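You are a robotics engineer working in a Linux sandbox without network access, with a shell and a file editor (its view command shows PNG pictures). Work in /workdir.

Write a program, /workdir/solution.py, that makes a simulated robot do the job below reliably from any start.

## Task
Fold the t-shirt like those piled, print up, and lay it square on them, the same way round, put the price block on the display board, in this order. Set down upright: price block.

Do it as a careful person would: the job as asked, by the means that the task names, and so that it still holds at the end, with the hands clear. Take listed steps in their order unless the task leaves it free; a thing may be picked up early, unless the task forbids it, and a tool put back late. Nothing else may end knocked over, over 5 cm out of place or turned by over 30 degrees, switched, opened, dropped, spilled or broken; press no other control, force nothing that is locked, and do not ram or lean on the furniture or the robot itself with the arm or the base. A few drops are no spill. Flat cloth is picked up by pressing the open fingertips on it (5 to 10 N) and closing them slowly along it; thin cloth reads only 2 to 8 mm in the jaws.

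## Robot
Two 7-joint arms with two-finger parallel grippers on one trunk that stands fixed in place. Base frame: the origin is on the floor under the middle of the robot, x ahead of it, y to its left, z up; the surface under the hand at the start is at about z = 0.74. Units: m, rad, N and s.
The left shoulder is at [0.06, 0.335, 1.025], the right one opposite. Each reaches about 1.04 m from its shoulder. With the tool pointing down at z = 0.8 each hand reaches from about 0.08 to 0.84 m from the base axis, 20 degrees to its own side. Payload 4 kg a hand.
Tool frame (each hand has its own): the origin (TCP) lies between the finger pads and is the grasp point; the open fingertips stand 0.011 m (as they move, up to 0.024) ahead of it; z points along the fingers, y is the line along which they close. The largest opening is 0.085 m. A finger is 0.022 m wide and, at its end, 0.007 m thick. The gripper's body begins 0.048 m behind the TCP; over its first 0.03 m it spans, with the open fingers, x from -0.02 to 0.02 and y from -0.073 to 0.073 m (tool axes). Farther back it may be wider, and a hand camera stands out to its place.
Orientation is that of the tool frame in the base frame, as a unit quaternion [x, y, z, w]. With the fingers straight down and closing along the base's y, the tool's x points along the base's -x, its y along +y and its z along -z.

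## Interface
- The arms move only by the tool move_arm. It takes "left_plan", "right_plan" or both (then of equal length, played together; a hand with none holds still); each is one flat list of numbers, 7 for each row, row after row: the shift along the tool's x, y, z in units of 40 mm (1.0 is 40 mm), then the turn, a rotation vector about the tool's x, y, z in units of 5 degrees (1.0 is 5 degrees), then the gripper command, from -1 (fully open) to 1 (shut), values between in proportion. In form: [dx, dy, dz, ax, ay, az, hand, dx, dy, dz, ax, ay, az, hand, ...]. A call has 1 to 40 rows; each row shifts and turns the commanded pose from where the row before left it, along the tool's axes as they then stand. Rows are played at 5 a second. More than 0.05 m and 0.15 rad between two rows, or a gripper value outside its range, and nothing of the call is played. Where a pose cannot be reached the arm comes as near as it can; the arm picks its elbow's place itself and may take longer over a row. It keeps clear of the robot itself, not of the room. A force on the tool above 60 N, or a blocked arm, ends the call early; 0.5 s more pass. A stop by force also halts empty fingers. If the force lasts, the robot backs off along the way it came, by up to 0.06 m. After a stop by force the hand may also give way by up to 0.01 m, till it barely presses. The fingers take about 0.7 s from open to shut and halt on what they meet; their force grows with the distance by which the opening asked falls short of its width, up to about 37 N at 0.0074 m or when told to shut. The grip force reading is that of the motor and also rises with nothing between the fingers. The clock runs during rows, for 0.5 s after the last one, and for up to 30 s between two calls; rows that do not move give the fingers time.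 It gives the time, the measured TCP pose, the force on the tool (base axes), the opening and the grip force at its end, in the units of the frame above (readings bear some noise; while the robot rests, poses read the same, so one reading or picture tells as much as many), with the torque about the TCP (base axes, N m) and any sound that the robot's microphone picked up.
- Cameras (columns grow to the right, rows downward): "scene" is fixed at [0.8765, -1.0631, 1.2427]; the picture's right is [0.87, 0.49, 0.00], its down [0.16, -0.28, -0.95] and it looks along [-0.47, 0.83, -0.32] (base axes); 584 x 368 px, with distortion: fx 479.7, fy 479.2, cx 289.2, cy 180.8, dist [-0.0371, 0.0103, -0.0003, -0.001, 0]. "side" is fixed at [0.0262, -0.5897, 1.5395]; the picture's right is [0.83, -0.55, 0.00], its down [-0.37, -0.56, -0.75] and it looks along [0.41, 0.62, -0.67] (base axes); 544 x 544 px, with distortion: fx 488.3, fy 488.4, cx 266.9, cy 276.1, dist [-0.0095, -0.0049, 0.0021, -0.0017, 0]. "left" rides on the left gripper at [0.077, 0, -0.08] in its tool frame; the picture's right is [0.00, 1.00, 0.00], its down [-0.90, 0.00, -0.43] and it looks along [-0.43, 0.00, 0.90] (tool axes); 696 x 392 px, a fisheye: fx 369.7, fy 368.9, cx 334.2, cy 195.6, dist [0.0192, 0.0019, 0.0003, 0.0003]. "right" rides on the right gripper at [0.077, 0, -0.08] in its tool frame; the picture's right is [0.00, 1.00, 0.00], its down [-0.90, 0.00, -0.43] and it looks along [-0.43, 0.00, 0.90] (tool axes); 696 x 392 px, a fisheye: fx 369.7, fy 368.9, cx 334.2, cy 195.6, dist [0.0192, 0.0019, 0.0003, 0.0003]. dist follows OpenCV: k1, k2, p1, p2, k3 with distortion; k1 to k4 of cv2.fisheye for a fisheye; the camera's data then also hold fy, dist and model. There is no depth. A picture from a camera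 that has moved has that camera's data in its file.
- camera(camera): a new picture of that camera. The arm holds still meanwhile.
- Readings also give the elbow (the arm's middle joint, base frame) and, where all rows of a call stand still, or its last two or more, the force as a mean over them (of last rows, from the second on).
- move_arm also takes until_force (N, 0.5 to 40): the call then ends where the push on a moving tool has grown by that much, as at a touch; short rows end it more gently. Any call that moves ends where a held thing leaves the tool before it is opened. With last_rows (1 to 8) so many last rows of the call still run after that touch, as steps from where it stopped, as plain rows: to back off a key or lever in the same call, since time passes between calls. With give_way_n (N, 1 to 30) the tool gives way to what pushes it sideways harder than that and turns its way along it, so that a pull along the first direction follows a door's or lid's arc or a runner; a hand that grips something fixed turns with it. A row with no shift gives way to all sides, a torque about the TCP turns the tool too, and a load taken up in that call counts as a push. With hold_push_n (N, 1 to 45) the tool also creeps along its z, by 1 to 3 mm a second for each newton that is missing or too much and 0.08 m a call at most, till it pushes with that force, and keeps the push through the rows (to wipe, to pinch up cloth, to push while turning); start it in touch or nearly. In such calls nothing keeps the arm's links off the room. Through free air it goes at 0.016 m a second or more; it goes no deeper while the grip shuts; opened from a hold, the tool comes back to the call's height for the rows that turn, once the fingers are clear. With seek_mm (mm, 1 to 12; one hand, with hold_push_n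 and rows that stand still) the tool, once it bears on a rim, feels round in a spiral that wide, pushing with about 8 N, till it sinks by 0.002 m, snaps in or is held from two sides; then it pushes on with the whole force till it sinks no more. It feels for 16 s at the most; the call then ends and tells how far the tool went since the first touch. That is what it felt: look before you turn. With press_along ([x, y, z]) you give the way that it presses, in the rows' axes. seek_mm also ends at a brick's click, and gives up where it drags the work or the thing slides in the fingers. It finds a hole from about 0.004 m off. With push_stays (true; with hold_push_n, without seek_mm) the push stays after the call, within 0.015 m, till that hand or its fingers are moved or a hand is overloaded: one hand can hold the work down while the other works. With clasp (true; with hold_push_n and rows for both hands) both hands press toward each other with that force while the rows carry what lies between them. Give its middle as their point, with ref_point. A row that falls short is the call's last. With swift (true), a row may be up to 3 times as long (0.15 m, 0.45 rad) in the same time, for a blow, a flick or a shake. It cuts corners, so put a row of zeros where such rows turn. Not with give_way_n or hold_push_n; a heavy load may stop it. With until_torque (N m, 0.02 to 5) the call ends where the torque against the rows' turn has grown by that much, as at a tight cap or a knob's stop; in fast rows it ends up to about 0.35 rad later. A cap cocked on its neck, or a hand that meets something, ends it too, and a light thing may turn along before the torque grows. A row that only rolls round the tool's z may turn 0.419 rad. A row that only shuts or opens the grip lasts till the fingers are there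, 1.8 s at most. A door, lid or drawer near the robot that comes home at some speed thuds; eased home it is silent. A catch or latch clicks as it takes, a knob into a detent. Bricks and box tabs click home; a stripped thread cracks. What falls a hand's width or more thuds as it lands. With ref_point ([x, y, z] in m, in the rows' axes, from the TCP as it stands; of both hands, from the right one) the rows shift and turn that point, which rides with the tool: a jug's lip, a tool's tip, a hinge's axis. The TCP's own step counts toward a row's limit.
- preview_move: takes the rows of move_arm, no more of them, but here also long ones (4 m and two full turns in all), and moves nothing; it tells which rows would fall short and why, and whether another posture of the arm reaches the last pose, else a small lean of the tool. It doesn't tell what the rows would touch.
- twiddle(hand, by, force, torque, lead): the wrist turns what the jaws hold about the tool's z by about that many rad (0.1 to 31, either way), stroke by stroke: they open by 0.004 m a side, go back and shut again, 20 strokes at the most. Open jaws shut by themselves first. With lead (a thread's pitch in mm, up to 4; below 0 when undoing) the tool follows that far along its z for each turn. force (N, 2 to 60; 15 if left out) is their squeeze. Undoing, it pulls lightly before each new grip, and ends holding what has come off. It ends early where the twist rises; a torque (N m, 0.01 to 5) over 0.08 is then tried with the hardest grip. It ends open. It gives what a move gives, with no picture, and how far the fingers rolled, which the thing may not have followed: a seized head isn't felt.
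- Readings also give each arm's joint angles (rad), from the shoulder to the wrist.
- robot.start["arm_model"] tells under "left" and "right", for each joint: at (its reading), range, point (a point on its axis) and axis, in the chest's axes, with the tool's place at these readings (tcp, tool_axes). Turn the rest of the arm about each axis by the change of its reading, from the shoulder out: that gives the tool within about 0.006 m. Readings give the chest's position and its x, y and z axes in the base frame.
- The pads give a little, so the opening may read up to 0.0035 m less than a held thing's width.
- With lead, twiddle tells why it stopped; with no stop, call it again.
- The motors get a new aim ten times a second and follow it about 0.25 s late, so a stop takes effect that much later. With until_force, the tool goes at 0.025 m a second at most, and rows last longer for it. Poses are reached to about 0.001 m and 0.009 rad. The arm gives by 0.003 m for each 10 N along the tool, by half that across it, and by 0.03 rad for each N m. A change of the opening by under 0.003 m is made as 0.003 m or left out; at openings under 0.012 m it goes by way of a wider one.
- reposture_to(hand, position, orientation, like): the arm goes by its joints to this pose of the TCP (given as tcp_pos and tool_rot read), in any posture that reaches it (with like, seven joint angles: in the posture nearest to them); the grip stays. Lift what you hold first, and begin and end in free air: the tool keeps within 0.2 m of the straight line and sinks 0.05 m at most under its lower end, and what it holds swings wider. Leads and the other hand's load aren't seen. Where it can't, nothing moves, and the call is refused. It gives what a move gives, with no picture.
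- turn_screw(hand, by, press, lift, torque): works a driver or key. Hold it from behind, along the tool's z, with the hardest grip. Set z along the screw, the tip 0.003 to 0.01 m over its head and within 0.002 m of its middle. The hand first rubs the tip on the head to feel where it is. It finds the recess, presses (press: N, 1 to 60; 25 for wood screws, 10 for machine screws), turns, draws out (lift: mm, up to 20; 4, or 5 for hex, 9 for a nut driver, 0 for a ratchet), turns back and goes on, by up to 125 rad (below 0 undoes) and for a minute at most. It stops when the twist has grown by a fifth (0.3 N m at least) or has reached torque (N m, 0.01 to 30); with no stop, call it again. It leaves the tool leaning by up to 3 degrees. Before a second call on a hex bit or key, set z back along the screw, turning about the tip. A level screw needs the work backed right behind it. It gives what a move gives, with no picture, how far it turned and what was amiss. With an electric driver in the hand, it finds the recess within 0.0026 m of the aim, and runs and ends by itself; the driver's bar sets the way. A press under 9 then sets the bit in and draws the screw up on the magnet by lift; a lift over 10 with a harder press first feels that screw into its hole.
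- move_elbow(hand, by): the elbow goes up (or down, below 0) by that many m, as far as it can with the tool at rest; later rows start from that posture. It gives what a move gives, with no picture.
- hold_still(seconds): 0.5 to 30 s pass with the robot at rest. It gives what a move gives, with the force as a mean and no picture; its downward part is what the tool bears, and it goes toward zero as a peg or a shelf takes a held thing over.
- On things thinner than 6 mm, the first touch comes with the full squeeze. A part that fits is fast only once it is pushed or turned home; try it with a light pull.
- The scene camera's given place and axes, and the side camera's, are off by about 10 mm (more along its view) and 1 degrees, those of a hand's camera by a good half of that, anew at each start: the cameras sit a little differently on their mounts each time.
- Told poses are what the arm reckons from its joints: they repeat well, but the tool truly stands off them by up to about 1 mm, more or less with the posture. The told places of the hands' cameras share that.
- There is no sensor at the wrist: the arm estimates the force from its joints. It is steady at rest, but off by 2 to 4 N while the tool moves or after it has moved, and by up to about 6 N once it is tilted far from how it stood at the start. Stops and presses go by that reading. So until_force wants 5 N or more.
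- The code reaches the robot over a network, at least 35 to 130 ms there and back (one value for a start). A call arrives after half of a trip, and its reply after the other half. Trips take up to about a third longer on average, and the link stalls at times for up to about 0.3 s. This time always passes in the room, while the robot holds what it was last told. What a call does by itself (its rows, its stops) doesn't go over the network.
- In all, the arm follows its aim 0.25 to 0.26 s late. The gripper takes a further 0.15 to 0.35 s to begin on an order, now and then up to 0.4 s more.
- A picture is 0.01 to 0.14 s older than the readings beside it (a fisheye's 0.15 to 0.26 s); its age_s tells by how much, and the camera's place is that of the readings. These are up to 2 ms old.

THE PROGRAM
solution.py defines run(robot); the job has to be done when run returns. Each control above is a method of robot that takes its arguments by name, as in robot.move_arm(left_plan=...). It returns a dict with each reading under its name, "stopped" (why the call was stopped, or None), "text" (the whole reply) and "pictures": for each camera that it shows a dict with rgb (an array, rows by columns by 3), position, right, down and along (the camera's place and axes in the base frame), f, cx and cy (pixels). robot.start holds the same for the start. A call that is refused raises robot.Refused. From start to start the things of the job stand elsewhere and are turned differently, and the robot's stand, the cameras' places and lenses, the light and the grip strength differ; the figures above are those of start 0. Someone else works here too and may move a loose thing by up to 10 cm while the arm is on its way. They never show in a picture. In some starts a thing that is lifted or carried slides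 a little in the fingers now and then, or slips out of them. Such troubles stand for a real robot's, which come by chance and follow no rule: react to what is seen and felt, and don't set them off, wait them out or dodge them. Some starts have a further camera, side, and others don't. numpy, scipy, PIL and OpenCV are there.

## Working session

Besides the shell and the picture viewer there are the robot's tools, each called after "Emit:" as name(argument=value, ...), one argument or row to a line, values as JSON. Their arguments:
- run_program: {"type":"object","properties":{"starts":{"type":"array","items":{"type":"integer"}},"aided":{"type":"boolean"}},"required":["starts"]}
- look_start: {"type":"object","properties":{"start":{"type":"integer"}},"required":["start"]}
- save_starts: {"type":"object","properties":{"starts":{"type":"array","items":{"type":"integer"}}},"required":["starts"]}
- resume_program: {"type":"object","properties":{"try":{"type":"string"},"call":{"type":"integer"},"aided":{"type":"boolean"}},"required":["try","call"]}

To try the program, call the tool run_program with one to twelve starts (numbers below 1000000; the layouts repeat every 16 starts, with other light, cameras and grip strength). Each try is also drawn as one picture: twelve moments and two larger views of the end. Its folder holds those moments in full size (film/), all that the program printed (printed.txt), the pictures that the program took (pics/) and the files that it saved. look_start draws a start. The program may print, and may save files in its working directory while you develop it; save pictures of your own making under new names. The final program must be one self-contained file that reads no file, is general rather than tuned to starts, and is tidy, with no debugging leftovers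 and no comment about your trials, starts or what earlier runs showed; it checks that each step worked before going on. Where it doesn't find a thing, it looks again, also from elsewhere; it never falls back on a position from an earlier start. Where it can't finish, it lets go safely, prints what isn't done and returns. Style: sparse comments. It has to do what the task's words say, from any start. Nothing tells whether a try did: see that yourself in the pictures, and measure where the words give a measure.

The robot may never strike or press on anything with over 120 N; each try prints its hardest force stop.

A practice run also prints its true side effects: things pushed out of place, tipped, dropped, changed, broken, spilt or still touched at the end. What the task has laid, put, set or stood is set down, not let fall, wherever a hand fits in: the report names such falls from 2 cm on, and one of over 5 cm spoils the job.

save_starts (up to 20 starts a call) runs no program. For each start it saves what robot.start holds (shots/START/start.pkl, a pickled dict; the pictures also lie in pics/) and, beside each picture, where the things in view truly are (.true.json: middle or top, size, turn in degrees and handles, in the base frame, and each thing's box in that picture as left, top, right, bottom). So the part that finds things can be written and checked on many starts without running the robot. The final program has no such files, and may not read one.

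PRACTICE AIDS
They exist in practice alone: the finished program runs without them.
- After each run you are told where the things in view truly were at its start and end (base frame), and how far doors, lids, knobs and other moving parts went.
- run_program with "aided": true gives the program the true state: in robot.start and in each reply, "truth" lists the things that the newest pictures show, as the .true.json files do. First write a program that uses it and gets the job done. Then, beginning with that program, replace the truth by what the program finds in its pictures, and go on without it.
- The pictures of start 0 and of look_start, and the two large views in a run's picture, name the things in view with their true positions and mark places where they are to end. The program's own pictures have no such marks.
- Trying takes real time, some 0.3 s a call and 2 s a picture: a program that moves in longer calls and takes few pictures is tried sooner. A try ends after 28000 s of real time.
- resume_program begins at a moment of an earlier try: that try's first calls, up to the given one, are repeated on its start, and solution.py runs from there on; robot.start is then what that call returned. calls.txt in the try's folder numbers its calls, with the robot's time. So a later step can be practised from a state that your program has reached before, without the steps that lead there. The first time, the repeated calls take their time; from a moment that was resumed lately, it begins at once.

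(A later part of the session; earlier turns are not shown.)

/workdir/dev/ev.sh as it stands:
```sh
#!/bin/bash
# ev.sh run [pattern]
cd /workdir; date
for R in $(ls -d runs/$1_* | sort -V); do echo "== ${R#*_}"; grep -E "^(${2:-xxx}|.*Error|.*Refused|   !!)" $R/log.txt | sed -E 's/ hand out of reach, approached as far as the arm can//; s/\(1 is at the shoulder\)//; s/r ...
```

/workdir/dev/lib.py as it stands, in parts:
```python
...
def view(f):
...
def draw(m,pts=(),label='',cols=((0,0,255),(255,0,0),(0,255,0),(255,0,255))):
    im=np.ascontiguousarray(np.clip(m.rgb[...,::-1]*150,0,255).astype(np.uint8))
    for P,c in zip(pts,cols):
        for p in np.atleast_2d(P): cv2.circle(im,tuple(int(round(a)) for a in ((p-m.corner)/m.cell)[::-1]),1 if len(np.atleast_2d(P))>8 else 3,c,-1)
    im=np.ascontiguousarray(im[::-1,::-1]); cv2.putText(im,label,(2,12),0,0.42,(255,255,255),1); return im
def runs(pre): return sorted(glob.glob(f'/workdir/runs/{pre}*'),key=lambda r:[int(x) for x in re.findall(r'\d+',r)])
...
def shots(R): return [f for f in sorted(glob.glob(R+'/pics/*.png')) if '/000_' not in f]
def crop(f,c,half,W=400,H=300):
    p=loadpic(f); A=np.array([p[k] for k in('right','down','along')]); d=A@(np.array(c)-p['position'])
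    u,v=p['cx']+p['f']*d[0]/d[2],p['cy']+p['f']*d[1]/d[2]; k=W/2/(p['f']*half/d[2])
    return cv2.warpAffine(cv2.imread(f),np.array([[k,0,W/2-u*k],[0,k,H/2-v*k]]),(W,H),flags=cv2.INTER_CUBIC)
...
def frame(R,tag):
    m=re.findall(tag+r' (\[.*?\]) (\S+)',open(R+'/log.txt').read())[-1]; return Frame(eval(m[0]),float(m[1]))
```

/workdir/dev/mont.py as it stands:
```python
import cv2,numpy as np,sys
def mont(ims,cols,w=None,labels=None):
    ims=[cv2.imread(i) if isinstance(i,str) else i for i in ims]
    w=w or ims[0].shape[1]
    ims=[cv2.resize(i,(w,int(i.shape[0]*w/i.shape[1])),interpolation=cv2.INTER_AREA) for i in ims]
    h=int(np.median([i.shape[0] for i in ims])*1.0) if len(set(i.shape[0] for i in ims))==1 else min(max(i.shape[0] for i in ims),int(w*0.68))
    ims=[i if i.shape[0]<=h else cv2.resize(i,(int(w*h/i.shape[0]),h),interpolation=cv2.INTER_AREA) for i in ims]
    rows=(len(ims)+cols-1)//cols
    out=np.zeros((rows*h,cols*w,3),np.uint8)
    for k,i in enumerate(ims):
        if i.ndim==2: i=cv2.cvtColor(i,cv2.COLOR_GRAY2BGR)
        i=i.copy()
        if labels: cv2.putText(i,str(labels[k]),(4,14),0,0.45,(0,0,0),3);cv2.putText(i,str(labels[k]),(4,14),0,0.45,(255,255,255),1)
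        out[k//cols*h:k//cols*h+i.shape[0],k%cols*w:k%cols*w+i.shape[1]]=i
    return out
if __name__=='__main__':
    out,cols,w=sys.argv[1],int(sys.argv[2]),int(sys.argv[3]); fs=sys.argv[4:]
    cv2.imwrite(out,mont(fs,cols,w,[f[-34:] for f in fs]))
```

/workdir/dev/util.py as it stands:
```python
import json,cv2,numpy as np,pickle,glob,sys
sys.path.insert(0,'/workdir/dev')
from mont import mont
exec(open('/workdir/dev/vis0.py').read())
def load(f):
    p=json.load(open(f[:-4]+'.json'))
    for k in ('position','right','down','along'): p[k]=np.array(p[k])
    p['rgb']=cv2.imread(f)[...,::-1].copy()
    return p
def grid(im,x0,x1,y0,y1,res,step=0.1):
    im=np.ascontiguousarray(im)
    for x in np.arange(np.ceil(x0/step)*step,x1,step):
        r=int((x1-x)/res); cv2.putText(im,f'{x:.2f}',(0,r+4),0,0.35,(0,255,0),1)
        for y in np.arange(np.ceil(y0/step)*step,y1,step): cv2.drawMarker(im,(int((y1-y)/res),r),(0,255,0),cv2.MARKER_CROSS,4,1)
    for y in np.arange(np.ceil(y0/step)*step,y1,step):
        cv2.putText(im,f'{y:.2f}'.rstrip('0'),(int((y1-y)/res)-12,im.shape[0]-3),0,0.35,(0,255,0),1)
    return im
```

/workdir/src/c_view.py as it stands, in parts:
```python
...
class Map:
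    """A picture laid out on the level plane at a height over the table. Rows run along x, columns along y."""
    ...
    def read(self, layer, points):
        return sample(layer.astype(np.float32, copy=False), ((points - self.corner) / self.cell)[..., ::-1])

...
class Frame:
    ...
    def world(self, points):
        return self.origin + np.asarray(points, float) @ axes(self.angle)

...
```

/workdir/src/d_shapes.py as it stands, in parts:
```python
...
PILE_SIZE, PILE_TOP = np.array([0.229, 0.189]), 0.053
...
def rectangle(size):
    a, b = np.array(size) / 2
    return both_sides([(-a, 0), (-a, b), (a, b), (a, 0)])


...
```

Emit:
run_program(
  starts=[0,16,14,7,4,5,8,13,9,11,1,6],
  aided=true,
)

```text
start 0: the program ran to its end; ended at 172 s after 76 calls; force stops 0; side effects: none; picture: runs/011_start0/film.png
truly, at the start (base frame, m): yellow t-shirt middle [0.53, -0.367, 0.772], its own corners (two of the hem, then the upper outer ends) [[0.456, -0.396, 0.741], [0.523, -0.366, 0.741], [0.608, -0.445, 0.741], [0.454, -0.311, 0.741]], the middle of its top edge [0.617, -0.363, 0.745], 20% lying open; price block middle [0.403, 0.467, 0.758], turned -84.0 degrees; display board top [0.376, 0.209, 0.752], turned -74.0 degrees; folded yellow t-shirt middle [0.534, 0.253, 0.783], turned -73.0 degrees; folded yellow t-shirt middle [0.536, 0.256, 0.762], turned -74.0 degrees; display board middle [0.501, 0.245, 0.746], turned -74.0 degrees
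truly, at the end (base frame, m): yellow t-shirt middle [0.532, 0.199, 0.807], its own corners (two of the hem, then the upper outer ends) [[0.581, 0.309, 0.806], [0.654, 0.218, 0.798], [0.544, 0.159, 0.81], [0.535, 0.223, 0.816]], the middle of its top edge [0.629, 0.251, 0.798], 28% lying open; price block middle [0.378, 0.206, 0.77], turned -73.0 degrees; display board top [0.376, 0.209, 0.752], turned -74.0 degrees; folded yellow t-shirt middle [0.539, 0.219, 0.783], turned -57.0 degrees; display board middle [0.501, 0.245, 0.746], turned -74.0 degrees; folded yellow t-shirt middle [0.536, 0.255, 0.762], turned -74.0 degrees

start 16: the program ran to its end; ended at 192 s after 85 calls; force stops 0; side effects: none; picture: runs/011_start16/film.png
truly, at the start (base frame, m): yellow t-shirt middle [0.53, -0.367, 0.772], its own corners (two of the hem, then the upper outer ends) [[0.456, -0.396, 0.741], [0.523, -0.366, 0.741], [0.608, -0.445, 0.741], [0.454, -0.311, 0.741]], the middle of its top edge [0.617, -0.363, 0.745], 20% lying open; price block middle [0.403, 0.467, 0.758], turned -84.0 degrees; display board top [0.376, 0.209, 0.752], turned -74.0 degrees; folded yellow t-shirt middle [0.534, 0.253, 0.783], turned -73.0 degrees; folded yellow t-shirt middle [0.536, 0.256, 0.762], turned -74.0 degrees; display board middle [0.501, 0.245, 0.746], turned -74.0 degrees
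truly, at the end (base frame, m): yellow t-shirt middle [0.519, 0.245, 0.808], its own corners (two of the hem, then the upper outer ends) [[0.595, 0.332, 0.799], [0.625, 0.219, 0.8], [0.512, 0.285, 0.81], [0.51, 0.25, 0.802]], the middle of its top edge [0.627, 0.29, 0.795], 28% lying open; price block middle [0.371, 0.206, 0.77], turned -77.0 degrees; display board top [0.376, 0.209, 0.752], turned -74.0 degrees; folded yellow t-shirt middle [0.534, 0.253, 0.783], turned -73.0 degrees; display board middle [0.501, 0.245, 0.746], turned -74.0 degrees; folded yellow t-shirt middle [0.535, 0.256, 0.762], turned -74.0 degrees

start 14: the program ran to its end; ended at 70 s after 29 calls; force stops 0; side effects: none; picture: runs/011_start14/film.png
truly, at the start (base frame, m): yellow t-shirt middle [0.518, 0.024, 0.772], its own corners (two of the hem, then the upper outer ends) [[0.447, -0.013, 0.741], [0.51, 0.024, 0.741], [0.603, -0.046, 0.741], [0.436, 0.071, 0.741]], the middle of its top edge [0.604, 0.037, 0.745], 20% lying open; price block middle [0.414, 0.911, 0.758], turned -81.0 degrees; display board top [0.381, 0.712, 0.752], turned -105.0 degrees; folded yellow t-shirt middle [0.539, 0.667, 0.783], turned -105.0 degrees; folded yellow t-shirt middle [0.542, 0.669, 0.762], turned -106.0 degrees; display board middle [0.507, 0.678, 0.746], turned -105.0 degrees
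truly, at the end (base frame, m): yellow t-shirt middle [0.618, 0.165, 0.744], its own corners (two of the hem, then the upper outer ends) [[0.856, 0.288, 0.742], [0.806, -0.016, 0.743], [0.474, -0.043, 0.751], [0.56, 0.36, 0.742]], the middle of its top edge [0.421, 0.19, 0.742], 95% lying open; price block middle [0.414, 0.911, 0.758], turned -81.0 degrees; display board top [0.381, 0.712, 0.752], turned -105.0 degrees

start 7: the program ran to its end; ended at 179 s after 78 calls; force stops 0; side effects: none; picture: runs/011_start7/film.png
truly, at the start (base frame, m): yellow t-shirt middle [0.389, -0.446, 0.772], its own corners (two of the hem, then the upper outer ends) [[0.313, -0.467, 0.741], [0.382, -0.444, 0.741], [0.458, -0.532, 0.741], [0.32, -0.382, 0.741]], the middle of its top edge [0.476, -0.451, 0.745], 21% lying open; price block middle [0.358, 0.454, 0.758], turned -83.0 degrees; display board top [0.311, 0.197, 0.752], turned -93.0 degrees; folded yellow t-shirt middle [0.474, 0.187, 0.783], turned -92.0 degrees; folded yellow t-shirt middle [0.477, 0.19, 0.762], turned -94.0 degrees; display board middle [0.441, 0.191, 0.746], turned -93.0 degrees
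truly, at the end (base frame, m): yellow t-shirt middle [0.455, 0.189, 0.809], its own corners (two of the hem, then the upper outer ends) [[0.572, 0.215, 0.801], [0.549, 0.103, 0.796], [0.45, 0.199, 0.814], [0.446, 0.172, 0.798]], the middle of its top edge [0.562, 0.191, 0.8], 26% lying open; price block middle [0.312, 0.202, 0.77], turned -95.0 degrees; display board top [0.311, 0.197, 0.752], turned -93.0 degrees; folded yellow t-shirt middle [0.474, 0.187, 0.783], turned -92.0 degrees; display board middle [0.441, 0.191, 0.746], turned -93.0 degrees; folded yellow t-shirt middle [0.477, 0.19, 0.762], turned -94.0 degrees

start 4: the program ran to its end; ended at 85 s after 37 calls; force stops 0; side effects: none; picture: runs/011_start4/film.png
truly, at the start (base frame, m): yellow t-shirt middle [0.443, -0.579, 0.772], its own corners (two of the hem, then the upper outer ends) [[0.364, -0.569, 0.741], [0.437, -0.575, 0.741], [0.473, -0.685, 0.741], [0.403, -0.493, 0.741]], the middle of its top edge [0.521, -0.617, 0.745], 21% lying open; price block middle [0.411, 0.31, 0.758], turned -92.0 degrees; display board top [0.377, 0.084, 0.752], turned -88.0 degrees; folded yellow t-shirt middle [0.54, 0.087, 0.783], turned -88.0 degrees; display board middle [0.507, 0.088, 0.746], turned -88.0 degrees; folded yellow t-shirt middle [0.543, 0.09, 0.762], turned -89.0 degrees
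truly, at the end (base frame, m): yellow t-shirt middle [0.629, -0.305, 0.746], its own corners (two of the hem, then the upper outer ends) [[0.794, -0.115, 0.742], [0.828, -0.29, 0.763], [0.623, -0.526, 0.741], [0.529, -0.15, 0.75]], the middle of its top edge [0.442, -0.364, 0.742], 81% lying open; price block middle [0.411, 0.31, 0.758], turned -92.0 degrees; display board top [0.377, 0.084, 0.752], turned -88.0 degrees; folded yellow t-shirt middle [0.54, 0.087, 0.783], turned -88.0 degrees; folded yellow t-shirt middle [0.543, 0.09, 0.762], turned -89.0 degrees; display board middle [0.507, 0.088, 0.746], turned -88.0 degrees

start 5: the program ran to its end; ended at 182 s after 81 calls; force stops 0; side effects: none; picture: runs/011_start5/film.png
truly, at the start (base frame, m): yellow t-shirt middle [0.505, -0.268, 0.772], its own corners (two of the hem, then the upper outer ends) [[0.426, -0.275, 0.741], [0.498, -0.265, 0.741], [0.557, -0.365, 0.741], [0.448, -0.193, 0.741]], the middle of its top edge [0.589, -0.289, 0.745], 21% lying open; price block middle [0.472, 0.503, 0.758], turned -101.0 degrees; display board top [0.426, 0.291, 0.752], turned -88.0 degrees; folded yellow t-shirt middle [0.589, 0.295, 0.783], turned -87.0 degrees; folded yellow t-shirt middle [0.592, 0.299, 0.762], turned -88.0 degrees; display board middle [0.556, 0.296, 0.746], turned -88.0 degrees
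truly, at the end (base frame, m): yellow t-shirt middle [0.576, 0.303, 0.807], its own corners (two of the hem, then the upper outer ends) [[0.672, 0.392, 0.799], [0.672, 0.243, 0.809], [0.575, 0.293, 0.802], [0.59, 0.364, 0.807]], the middle of its top edge [0.694, 0.305, 0.795], 29% lying open; price block middle [0.423, 0.291, 0.77], turned -88.0 degrees; display board top [0.426, 0.291, 0.752], turned -88.0 degrees; folded yellow t-shirt middle [0.589, 0.295, 0.783], turned -87.0 degrees; display board middle [0.556, 0.296, 0.746], turned -88.0 degrees; folded yellow t-shirt middle [0.592, 0.299, 0.762], turned -88.0 degrees

start 8: the program ran to its end; ended at 191 s after 79 calls; force stops 0; side effects: none; picture: runs/011_start8/film.png
truly, at the start (base frame, m): yellow t-shirt middle [0.563, -0.428, 0.772], its own corners (two of the hem, then the upper outer ends) [[0.484, -0.43, 0.741], [0.557, -0.425, 0.741], [0.609, -0.529, 0.741], [0.511, -0.35, 0.741]], the middle of its top edge [0.647, -0.454, 0.745], 20% lying open; price block middle [0.456, 0.411, 0.758], turned -96.0 degrees; display board top [0.423, 0.177, 0.752], turned -83.0 degrees; folded yellow t-shirt middle [0.585, 0.196, 0.783], turned -82.0 degrees; display board middle [0.552, 0.194, 0.746], turned -83.0 degrees; folded yellow t-shirt middle [0.587, 0.2, 0.762], turned -83.0 degrees
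truly, at the end (base frame, m): yellow t-shirt middle [0.563, 0.195, 0.807], its own corners (two of the hem, then the upper outer ends) [[0.672, 0.254, 0.801], [0.683, 0.139, 0.808], [0.548, 0.204, 0.818], [0.556, 0.24, 0.808]], the middle of its top edge [0.669, 0.213, 0.802], 27% lying open; price block middle [0.419, 0.176, 0.77], turned -83.0 degrees; display board top [0.423, 0.177, 0.752], turned -83.0 degrees; folded yellow t-shirt middle [0.585, 0.196, 0.783], turned -82.0 degrees; display board middle [0.552, 0.194, 0.746], turned -83.0 degrees; folded yellow t-shirt middle [0.587, 0.2, 0.762], turned -83.0 degrees

start 13: the program ran to its end; ended at 183 s after 71 calls; force stops 0; side effects: none; picture: runs/011_start13/film.png
truly, at the start (base frame, m): yellow t-shirt middle [0.645, -0.473, 0.772], its own corners (two of the hem, then the upper outer ends) [[0.57, -0.448, 0.741], [0.64, -0.467, 0.741], [0.655, -0.583, 0.741], [0.623, -0.381, 0.741]], the middle of its top edge [0.715, -0.525, 0.745], 20% lying open; price block middle [0.534, 0.4, 0.758], turned -64.0 degrees; display board top [0.452, 0.15, 0.752], turned -85.0 degrees; folded yellow t-shirt middle [0.615, 0.161, 0.783], turned -84.0 degrees; folded yellow t-shirt middle [0.618, 0.165, 0.762], turned -86.0 degrees; display board middle [0.582, 0.161, 0.746], turned -85.0 degrees
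truly, at the end (base frame, m): yellow t-shirt middle [0.604, 0.158, 0.808], its own corners (two of the hem, then the upper outer ends) [[0.7, 0.209, 0.8], [0.677, 0.115, 0.803], [0.619, 0.2, 0.817], [0.651, 0.13, 0.814]], the middle of its top edge [0.725, 0.165, 0.795], 27% lying open; price block middle [0.534, 0.4, 0.758], turned -64.0 degrees; display board top [0.452, 0.15, 0.752], turned -85.0 degrees; folded yellow t-shirt middle [0.615, 0.161, 0.783], turned -84.0 degrees; display board middle [0.582, 0.161, 0.746], turned -85.0 degrees; folded yellow t-shirt middle [0.618, 0.165, 0.762], turned -86.0 degrees

start 9: the program ran to its end; ended at 167 s after 71 calls; force stops 0; side effects: none; picture: runs/011_start9/film.png
truly, at the start (base frame, m): yellow t-shirt middle [0.601, -0.461, 0.772], its own corners (two of the hem, then the upper outer ends) [[0.522, -0.471, 0.741], [0.594, -0.458, 0.741], [0.656, -0.556, 0.741], [0.541, -0.388, 0.741]], the middle of its top edge [0.686, -0.479, 0.745], 20% lying open; price block middle [0.585, 0.46, 0.758], turned -72.0 degrees; display board top [0.532, 0.229, 0.752], turned -103.0 degrees; folded yellow t-shirt middle [0.691, 0.191, 0.783], turned -102.0 degrees; display board middle [0.659, 0.2, 0.746], turned -103.0 degrees; folded yellow t-shirt middle [0.694, 0.193, 0.762], turned -103.0 degrees
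truly, at the end (base frame, m): yellow t-shirt middle [0.689, 0.195, 0.808], its own corners (two of the hem, then the upper outer ends) [[0.774, 0.28, 0.758], [0.752, 0.136, 0.798], [0.73, 0.222, 0.802], [0.747, 0.194, 0.801]], the middle of its top edge [0.801, 0.137, 0.789], 31% lying open; price block middle [0.585, 0.46, 0.758], turned -72.0 degrees; display board top [0.532, 0.229, 0.752], turned -103.0 degrees; display board middle [0.659, 0.2, 0.746], turned -103.0 degrees; folded yellow t-shirt middle [0.691, 0.191, 0.783], turned -102.0 degrees; folded yellow t-shirt middle [0.694, 0.193, 0.762], turned -103.0 degrees

start 11: the program ran to its end; ended at 174 s after 77 calls; force stops 0; side effects: none; picture: runs/011_start11/film.png
truly, at the start (base frame, m): yellow t-shirt middle [0.592, -0.377, 0.772], its own corners (two of the hem, then the upper outer ends) [[0.514, -0.394, 0.741], [0.584, -0.375, 0.741], [0.655, -0.467, 0.741], [0.526, -0.31, 0.741]], the middle of its top edge [0.678, -0.387, 0.745], 21% lying open; price block middle [0.478, 0.461, 0.758], turned -99.0 degrees; display board top [0.424, 0.271, 0.752], turned -99.0 degrees; folded yellow t-shirt middle [0.585, 0.242, 0.783], turned -99.0 degrees; folded yellow t-shirt middle [0.589, 0.245, 0.762], turned -100.0 degrees; display board middle [0.553, 0.25, 0.746], turned -99.0 degrees
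truly, at the end (base frame, m): yellow t-shirt middle [0.573, 0.247, 0.809], its own corners (two of the hem, then the upper outer ends) [[0.676, 0.281, 0.805], [0.601, 0.133, 0.781], [0.577, 0.256, 0.82], [0.621, 0.252, 0.798]], the middle of its top edge [0.69, 0.207, 0.795], 31% lying open; price block middle [0.42, 0.273, 0.77], turned -90.0 degrees; display board top [0.424, 0.271, 0.752], turned -99.0 degrees; folded yellow t-shirt middle [0.585, 0.242, 0.783], turned -99.0 degrees; display board middle [0.553, 0.25, 0.746], turned -99.0 degrees; folded yellow t-shirt middle [0.589, 0.245, 0.762], turned -100.0 degrees

start 1: the program ran to its end; ended at 181 s after 79 calls; force stops 0; side effects: none; picture: runs/011_start1/film.png
truly, at the start (base frame, m): yellow t-shirt middle [0.639, -0.446, 0.772], its own corners (two of the hem, then the upper outer ends) [[0.561, -0.434, 0.741], [0.633, -0.441, 0.741], [0.666, -0.553, 0.741], [0.602, -0.359, 0.741]], the middle of its top edge [0.716, -0.487, 0.745], 21% lying open; price block middle [0.585, 0.312, 0.758], turned -87.0 degrees; display board top [0.515, 0.114, 0.752], turned -88.0 degrees; folded yellow t-shirt middle [0.679, 0.118, 0.783], turned -87.0 degrees; display board middle [0.645, 0.119, 0.746], turned -88.0 degrees; folded yellow t-shirt middle [0.681, 0.121, 0.762], turned -89.0 degrees
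truly, at the end (base frame, m): yellow t-shirt middle [0.667, 0.067, 0.81], its own corners (two of the hem, then the upper outer ends) [[0.734, 0.177, 0.802], [0.775, 0.062, 0.801], [0.691, 0.088, 0.814], [0.681, 0.101, 0.805]], the middle of its top edge [0.772, 0.107, 0.795], 26% lying open; price block middle [0.514, 0.111, 0.77], turned -86.0 degrees; display board top [0.515, 0.114, 0.752], turned -88.0 degrees; folded yellow t-shirt middle [0.672, 0.081, 0.783], turned -68.0 degrees; display board middle [0.645, 0.119, 0.746], turned -88.0 degrees; folded yellow t-shirt middle [0.681, 0.119, 0.762], turned -88.0 degrees

start 6: the program ran to its end; ended at 89 s after 39 calls; force stops 0; side effects: none; picture: runs/011_start6/film.png
truly, at the start (base frame, m): yellow t-shirt middle [0.707, -0.388, 0.772], its own corners (two of the hem, then the upper outer ends) [[0.63, -0.367, 0.741], [0.701, -0.383, 0.741], [0.722, -0.497, 0.741], [0.679, -0.298, 0.741]], the middle of its top edge [0.779, -0.436, 0.745], 20% lying open; price block middle [0.599, 0.504, 0.758], turned -114.0 degrees; display board top [0.57, 0.258, 0.752], turned -95.0 degrees
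truly, at the end (base frame, m): yellow t-shirt middle [0.76, -0.151, 0.746], its own corners (two of the hem, then the upper outer ends) [[0.96, 0.007, 0.742], [0.974, -0.171, 0.765], [0.701, -0.194, 0.763], [0.617, 0.03, 0.741]], the middle of its top edge [0.573, -0.224, 0.742], 71% lying open; price block middle [0.599, 0.504, 0.758], turned -114.0 degrees; display board top [0.57, 0.258, 0.752], turned -95.0 degrees; folded yellow t-shirt middle [0.732, 0.241, 0.783], turned -95.0 degrees; folded yellow t-shirt middle [0.735, 0.243, 0.762], turned -96.0 degrees; display board middle [0.699, 0.246, 0.746], turned -95.0 degrees
```

```bash
cd /workdir && dev/ev.sh 011 ".*Trouble|\{" 200; python3 dev/tops.py 011 2 170 0.58
```

```text
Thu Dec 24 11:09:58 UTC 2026
== start0
{'rs': -80, 'hc': 75, 'lay': '', 'two': 1, 'gs': 0.12, 'hl': 0.092, 'pull': 0.012}
   !! 36 ['left: row 1'] [0.356, 1.295, -1.066, 0.576, 1.388, 1.257, -0.979] [1.037, 0.836, 0.82, 1.435, -0.635, 1.152, -0.222]
   !! 72 ["stopped in left hand): the force on the tool changed by as much as was asked; the commanded pose now lies on the row's line, as far along as the tool got"] [0.543, 0.513, 0.166, 2.262, -0.1
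IndexError: list index out of range
== start1
{'rs': 110, 'hc': 45, 'lay': '', 'two': 0, 'gs': 0.12, 'hl': 0.088, 'pull': 0.02}
   !! 76 ["stopped in left hand): the force on the tool changed by as much as was asked; the commanded pose now lies on the row's line, as far along as the tool got"] [0.843, 0.754, 0.536, 1.812, -0.5
IndexError: list index out of range
== start4
{'rs': -80, 'hc': 45, 'lay': 'fast', 'two': 1, 'gs': 0.12, 'hl': 0.088, 'pull': 0.008}
    raise Trouble("the fingers caught no cloth")
<run_path>.Trouble: the fingers caught no cloth
== start5
{'rs': 20, 'hc': 45, 'lay': 'drag', 'two': 0, 'gs': 0.11, 'hl': 0.082, 'pull': 0.015}
   !! 77 ["stopped in left hand): the force on the tool changed by as much as was asked; the commanded pose now lies on the row's line, as far along as the tool got"] [0.354, 0.532, 0.305, 2.274, -0.5
IndexError: list index out of range
== start6
{'rs': 20, 'hc': 60, 'lay': '', 'two': 1, 'gs': 0.12, 'hl': 0.088, 'pull': 0.012}
   !! 36 ['left: row 5: the arm would meet the other arm; short by 0.014 m and 0.035 rad)', 'right hand out of reach, approached as far as the arm can: row 5 (row 5: the arm would meet the other arm; 
   !! 37 ['left: row 1: the arm would meet the other arm; short by 0.008 m and 0.017 rad)', 'right hand out of reach, approached as far as the arm can: row 1 (row 1: the arm would meet the other arm; 
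   !! 38 ['left: row 1: the arm would meet the other arm; short by 0.008 m and 0.017 rad)', 'right hand out of reach, approached as far as the arm can: row 1 (row 1: the arm would meet the other arm; 
   !! 39 ['left: row 1: the arm would meet the other arm; short by 0.008 m and 0.017 rad)', 'right hand out of reach, approached as far as the arm can: row 1 (row 1: the arm would meet the other arm; 
    raise Trouble(self.reading["stopped"] or "a hand did not get there")
<run_path>.Trouble: stopped in left hand): the arm was blocked (arm near the other arm); the commanded pose is now the measured one
== start7
{'rs': 110, 'hc': 90, 'lay': 'drag', 'two': 1, 'gs': 0.135, 'hl': 0.092, 'pull': 0.008}
   !! 36 ['left: row 1'] [0.374, 1.312, -1.136, 0.581, 1.471, 1.29, -1.035] [1.061, 0.862, 0.942, 1.463, -0.726, 1.185, -0.089]
   !! 74 ["stopped in left hand): the force on the tool changed by as much as was asked; the commanded pose now lies on the row's line, as far along as the tool got"] [0.525, 0.525, 0.145, 2.258, -0.2
IndexError: list index out of range
== start8
{'rs': 110, 'hc': 75, 'lay': 'back', 'two': 1, 'gs': 0.12, 'hl': 0.092, 'pull': 0.005}
   !! 76 ["stopped in left hand): the force on the tool changed by as much as was asked; the commanded pose now lies on the row's line, as far along as the tool got"] [0.881, 0.588, 0.557, 2.173, -0.5
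IndexError: list index out of range
== start9
{'rs': -80, 'hc': 60, 'lay': 'back', 'two': 0, 'gs': 0.135, 'hl': 0.088, 'pull': 0.015}
IndexError: list index out of range
== start11
{'rs': -80, 'hc': 75, 'lay': 'drag', 'two': 1, 'gs': 0.11, 'hl': 0.092, 'pull': 0.012}
   !! 74 ["stopped in left hand): the force on the tool changed by as much as was asked; the commanded pose now lies on the row's line, as far along as the tool got"] [0.236, 0.525, 0.108, 2.272, -0.2
IndexError: list index out of range
== start13
{'rs': 20, 'hc': 75, 'lay': 'fast', 'two': 1, 'gs': 0.135, 'hl': 0.088, 'pull': 0.012}
   !! 38 ['left: row 1'] [0.4, 1.365, -1.299, 0.581, 1.703, 1.325, -1.1] [0.295, 0.754, -0.438, 1.433, 0.342, 1.03, -0.873]
IndexError: list index out of range
== start14
{'rs': 20, 'hc': 75, 'lay': 'back', 'two': 1, 'gs': 0.11, 'hl': 0.088, 'pull': 0.015}
   !! 26 ['left: row 9: the arm would meet the other arm; short by 0.047 m and 0.017 rad)'] [0.326, 0.724, -0.419, 1.459, 0.316, 1.021, -0.934] [0.555, 1.129, 0.19, 0.611, 0.045, 1.075, -0.651]
   !! 27 ['left: row 1: the arm would meet the other arm; short by 0.041 m and 0.017 rad)'] [0.337, 0.731, -0.417, 1.449, 0.316, 1.025, -0.941] [0.555, 1.129, 0.19, 0.613, 0.045, 1.075, -0.651]
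   !! 28 ['left: row 1: the arm would meet the other arm; short by 0.042 m and 0.017 rad)'] [0.337, 0.73, -0.417, 1.449, 0.316, 1.025, -0.941] [0.557, 1.126, 0.19, 0.62, 0.045, 1.07, -0.651]
   !! 29 ['left: row 1: the arm would meet the other arm; short by 0.042 m and 0.017 rad)'] [0.337, 0.73, -0.417, 1.449, 0.316, 1.025, -0.941] [0.557, 1.126, 0.19, 0.621, 0.045, 1.07, -0.651]
    raise Trouble(self.reading["stopped"] or "a hand did not get there")
<run_path>.Trouble: a hand did not get there
== start16
{'rs': 110, 'hc': 60, 'lay': 'fast', 'two': 0, 'gs': 0.12, 'hl': 0.085, 'pull': 0.015}
   !! 81 ["stopped in left hand): the force on the tool changed by as much as was asked; the commanded pose now lies on the row's line, as far along as the tool got"] [0.578, 0.518, 0.208, 2.279, -0.1
IndexError: list index out of range
```

View /tmp/m1.jpg

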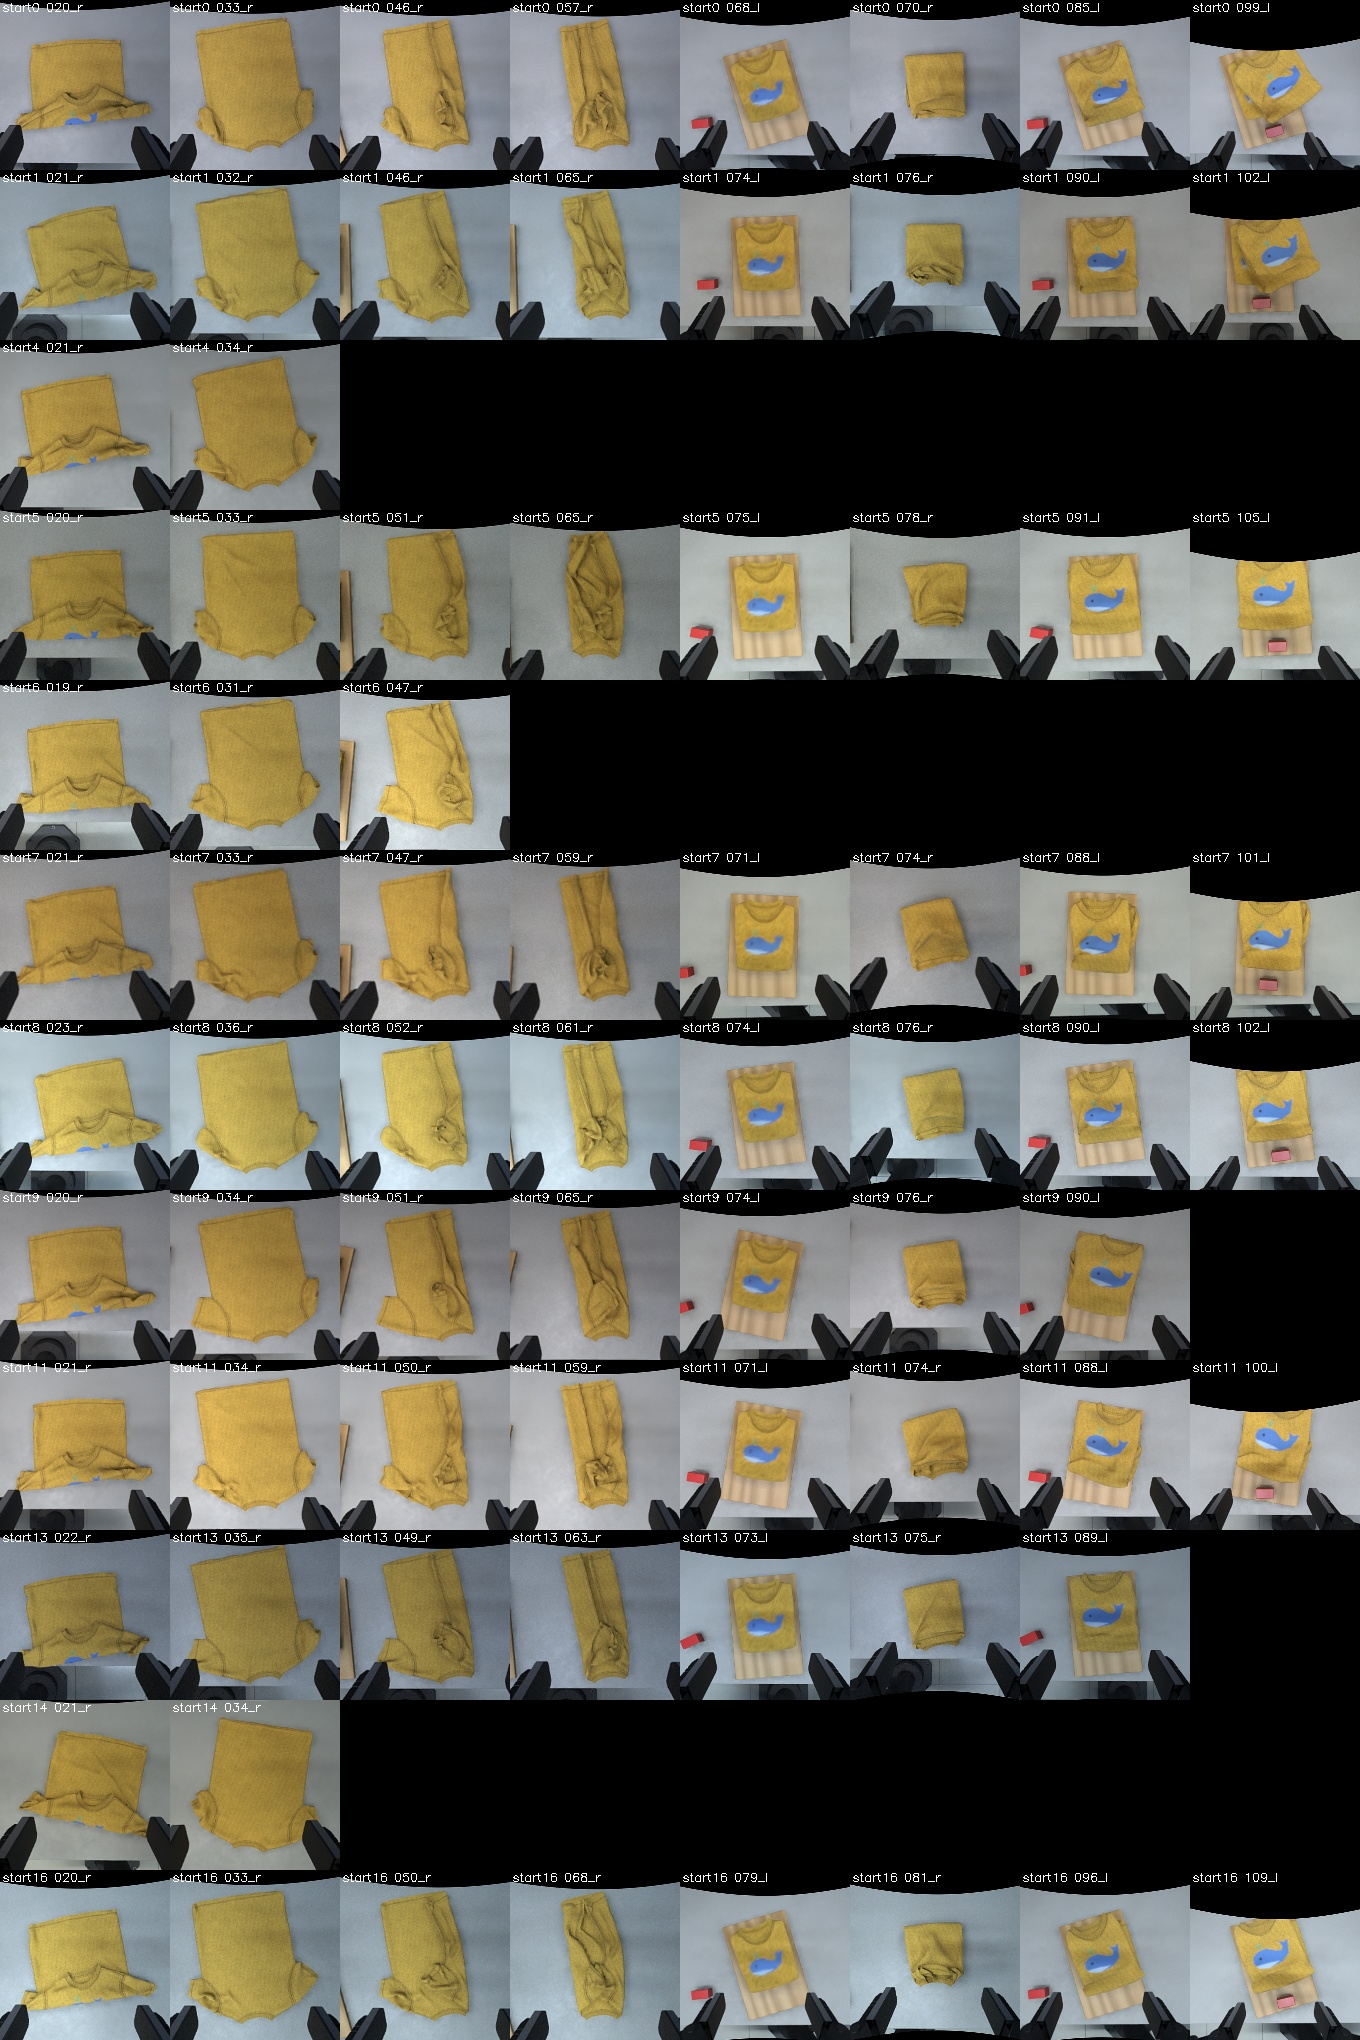

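```bash
cd /workdir && cat > /tmp/a.py <<'E'
exec(open('/workdir/dev/lib.py').read())
ims=[]
for R in runs('011'):
    S=shots(R); sc=[f for f in S if 'scene' in f]
    if len(sc)<3: continue
    i=S.index(sc[-1]); f=S[i-1]
    pile=frame(R,'pile')
    m=Map(view(f),pile.origin,0.17,0.066,0.001)
    ims.append(draw(m,[pile.world(rectangle(PILE_SIZE))],R[-7:]))
    ims.append(crop(sc[-1],[*pile.origin,0.8],0.17,340,ims[-1].shape[0]))
rows=[np.hstack(ims[i:i+6]) for i in range(0,18,6)]
cv2.imwrite('/tmp/m1.jpg',np.vstack(rows))
E
python3 /tmp/a.py; grep -h "^block \[" runs/011_*/log.txt | cut -c1-200 | head -30
```

```text
block [0.404, 0.465] 0.826 5.226 6.336 {'name': 'price block', 'centre': [0.403, 0.467, 0.758], 'size': [0.056, 0.03, 0.036], 'yaw': -84.0, 'tilt': 0, 'foot_top_z': [0.74, 0.776]}
block [0.402, 0.466] 5.726 5.551 6.987 {'name': 'price block', 'centre': [0.403, 0.467, 0.758], 'size': [0.056, 0.03, 0.036], 'yaw': -84.0, 'tilt': 0, 'foot_top_z': [0.74, 0.776]}
block [0.582, 0.311] -0.0 4.645 5.868 {'name': 'price block', 'centre': [0.585, 0.312, 0.758], 'size': [0.056, 0.03, 0.036], 'yaw': -87.0, 'tilt': 0, 'foot_top_z': [0.74, 0.776]}
block [0.584, 0.315] 0.0 6.959 8.444 {'name': 'price block', 'centre': [0.585, 0.312, 0.758], 'size': [0.056, 0.03, 0.036], 'yaw': -87.0, 'tilt': 0, 'foot_top_z': [0.74, 0.776]}
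block [0.476, 0.466] -14.118 7.33 8.201 {'name': 'price block', 'centre': [0.478, 0.461, 0.758], 'size': [0.056, 0.03, 0.036], 'yaw': -99.0, 'tilt': 0, 'foot_top_z': [0.74, 0.776]}
block [0.481, 0.462] -20.0 8.304 9.935 {'name': 'price block', 'centre': [0.478, 0.461, 0.758], 'size': [0.056, 0.03, 0.036], 'yaw': -99.0, 'tilt': 0, 'foot_top_z': [0.74, 0.776]}
block [0.534, 0.401] 28.601 4.655 5.673 {'name': 'price block', 'centre': [0.534, 0.4, 0.758], 'size': [0.056, 0.03, 0.036], 'yaw': -64.0, 'tilt': 0, 'foot_top_z': [0.74, 0.776]}
block [0.4, 0.469] 0.0 6.273 7.34 {'name': 'price block', 'centre': [0.403, 0.467, 0.758], 'size': [0.056, 0.03, 0.036], 'yaw': -84.0, 'tilt': 0, 'foot_top_z': [0.74, 0.776]}
block [0.402, 0.468] 10.0 6.227 7.632 {'name': 'price block', 'centre': [0.403, 0.467, 0.758], 'size': [0.056, 0.03, 0.036], 'yaw': -84.0, 'tilt': 0, 'foot_top_z': [0.74, 0.776]}
block [0.472, 0.506] -10.0 6.623 7.745 {'name': 'price block', 'centre': [0.472, 0.503, 0.758], 'size': [0.056, 0.03, 0.036], 'yaw': -101.0, 'tilt': 0, 'foot_top_z': [0.74, 0.776]}
block [0.471, 0.504] -10.0 5.423 6.941 {'name': 'price block', 'centre': [0.472, 0.503, 0.758], 'size': [0.056, 0.03, 0.036], 'yaw': -101.0, 'tilt': 0, 'foot_top_z': [0.74, 0.776]}
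block [0.358, 0.46] 5.108 4.272 5.166 {'name': 'price block', 'centre': [0.358, 0.454, 0.758], 'size': [0.056, 0.03, 0.036], 'yaw': -83.0, 'tilt': 0, 'foot_top_z': [0.74, 0.776]}
block [0.353, 0.454] 10.0 6.498 7.649 {'name': 'price block', 'centre': [0.358, 0.454, 0.758], 'size': [0.056, 0.03, 0.036], 'yaw': -83.0, 'tilt': 0, 'foot_top_z': [0.74, 0.776]}
block [0.454, 0.411] -10.0 7.236 8.193 {'name': 'price block', 'centre': [0.456, 0.411, 0.758], 'size': [0.056, 0.03, 0.036], 'yaw': -96.0, 'tilt': 0, 'foot_top_z': [0.74, 0.776]}
block [0.456, 0.411] -5.582 5.149 6.684 {'name': 'price block', 'centre': [0.456, 0.411, 0.758], 'size': [0.056, 0.03, 0.036], 'yaw': -96.0, 'tilt': 0, 'foot_top_z': [0.74, 0.776]}
block [0.585, 0.462] 19.408 4.649 5.54 {'name': 'price block', 'centre': [0.585, 0.46, 0.758], 'size': [0.056, 0.03, 0.036], 'yaw': -72.0, 'tilt': 0, 'foot_top_z': [0.74, 0.776]}
```

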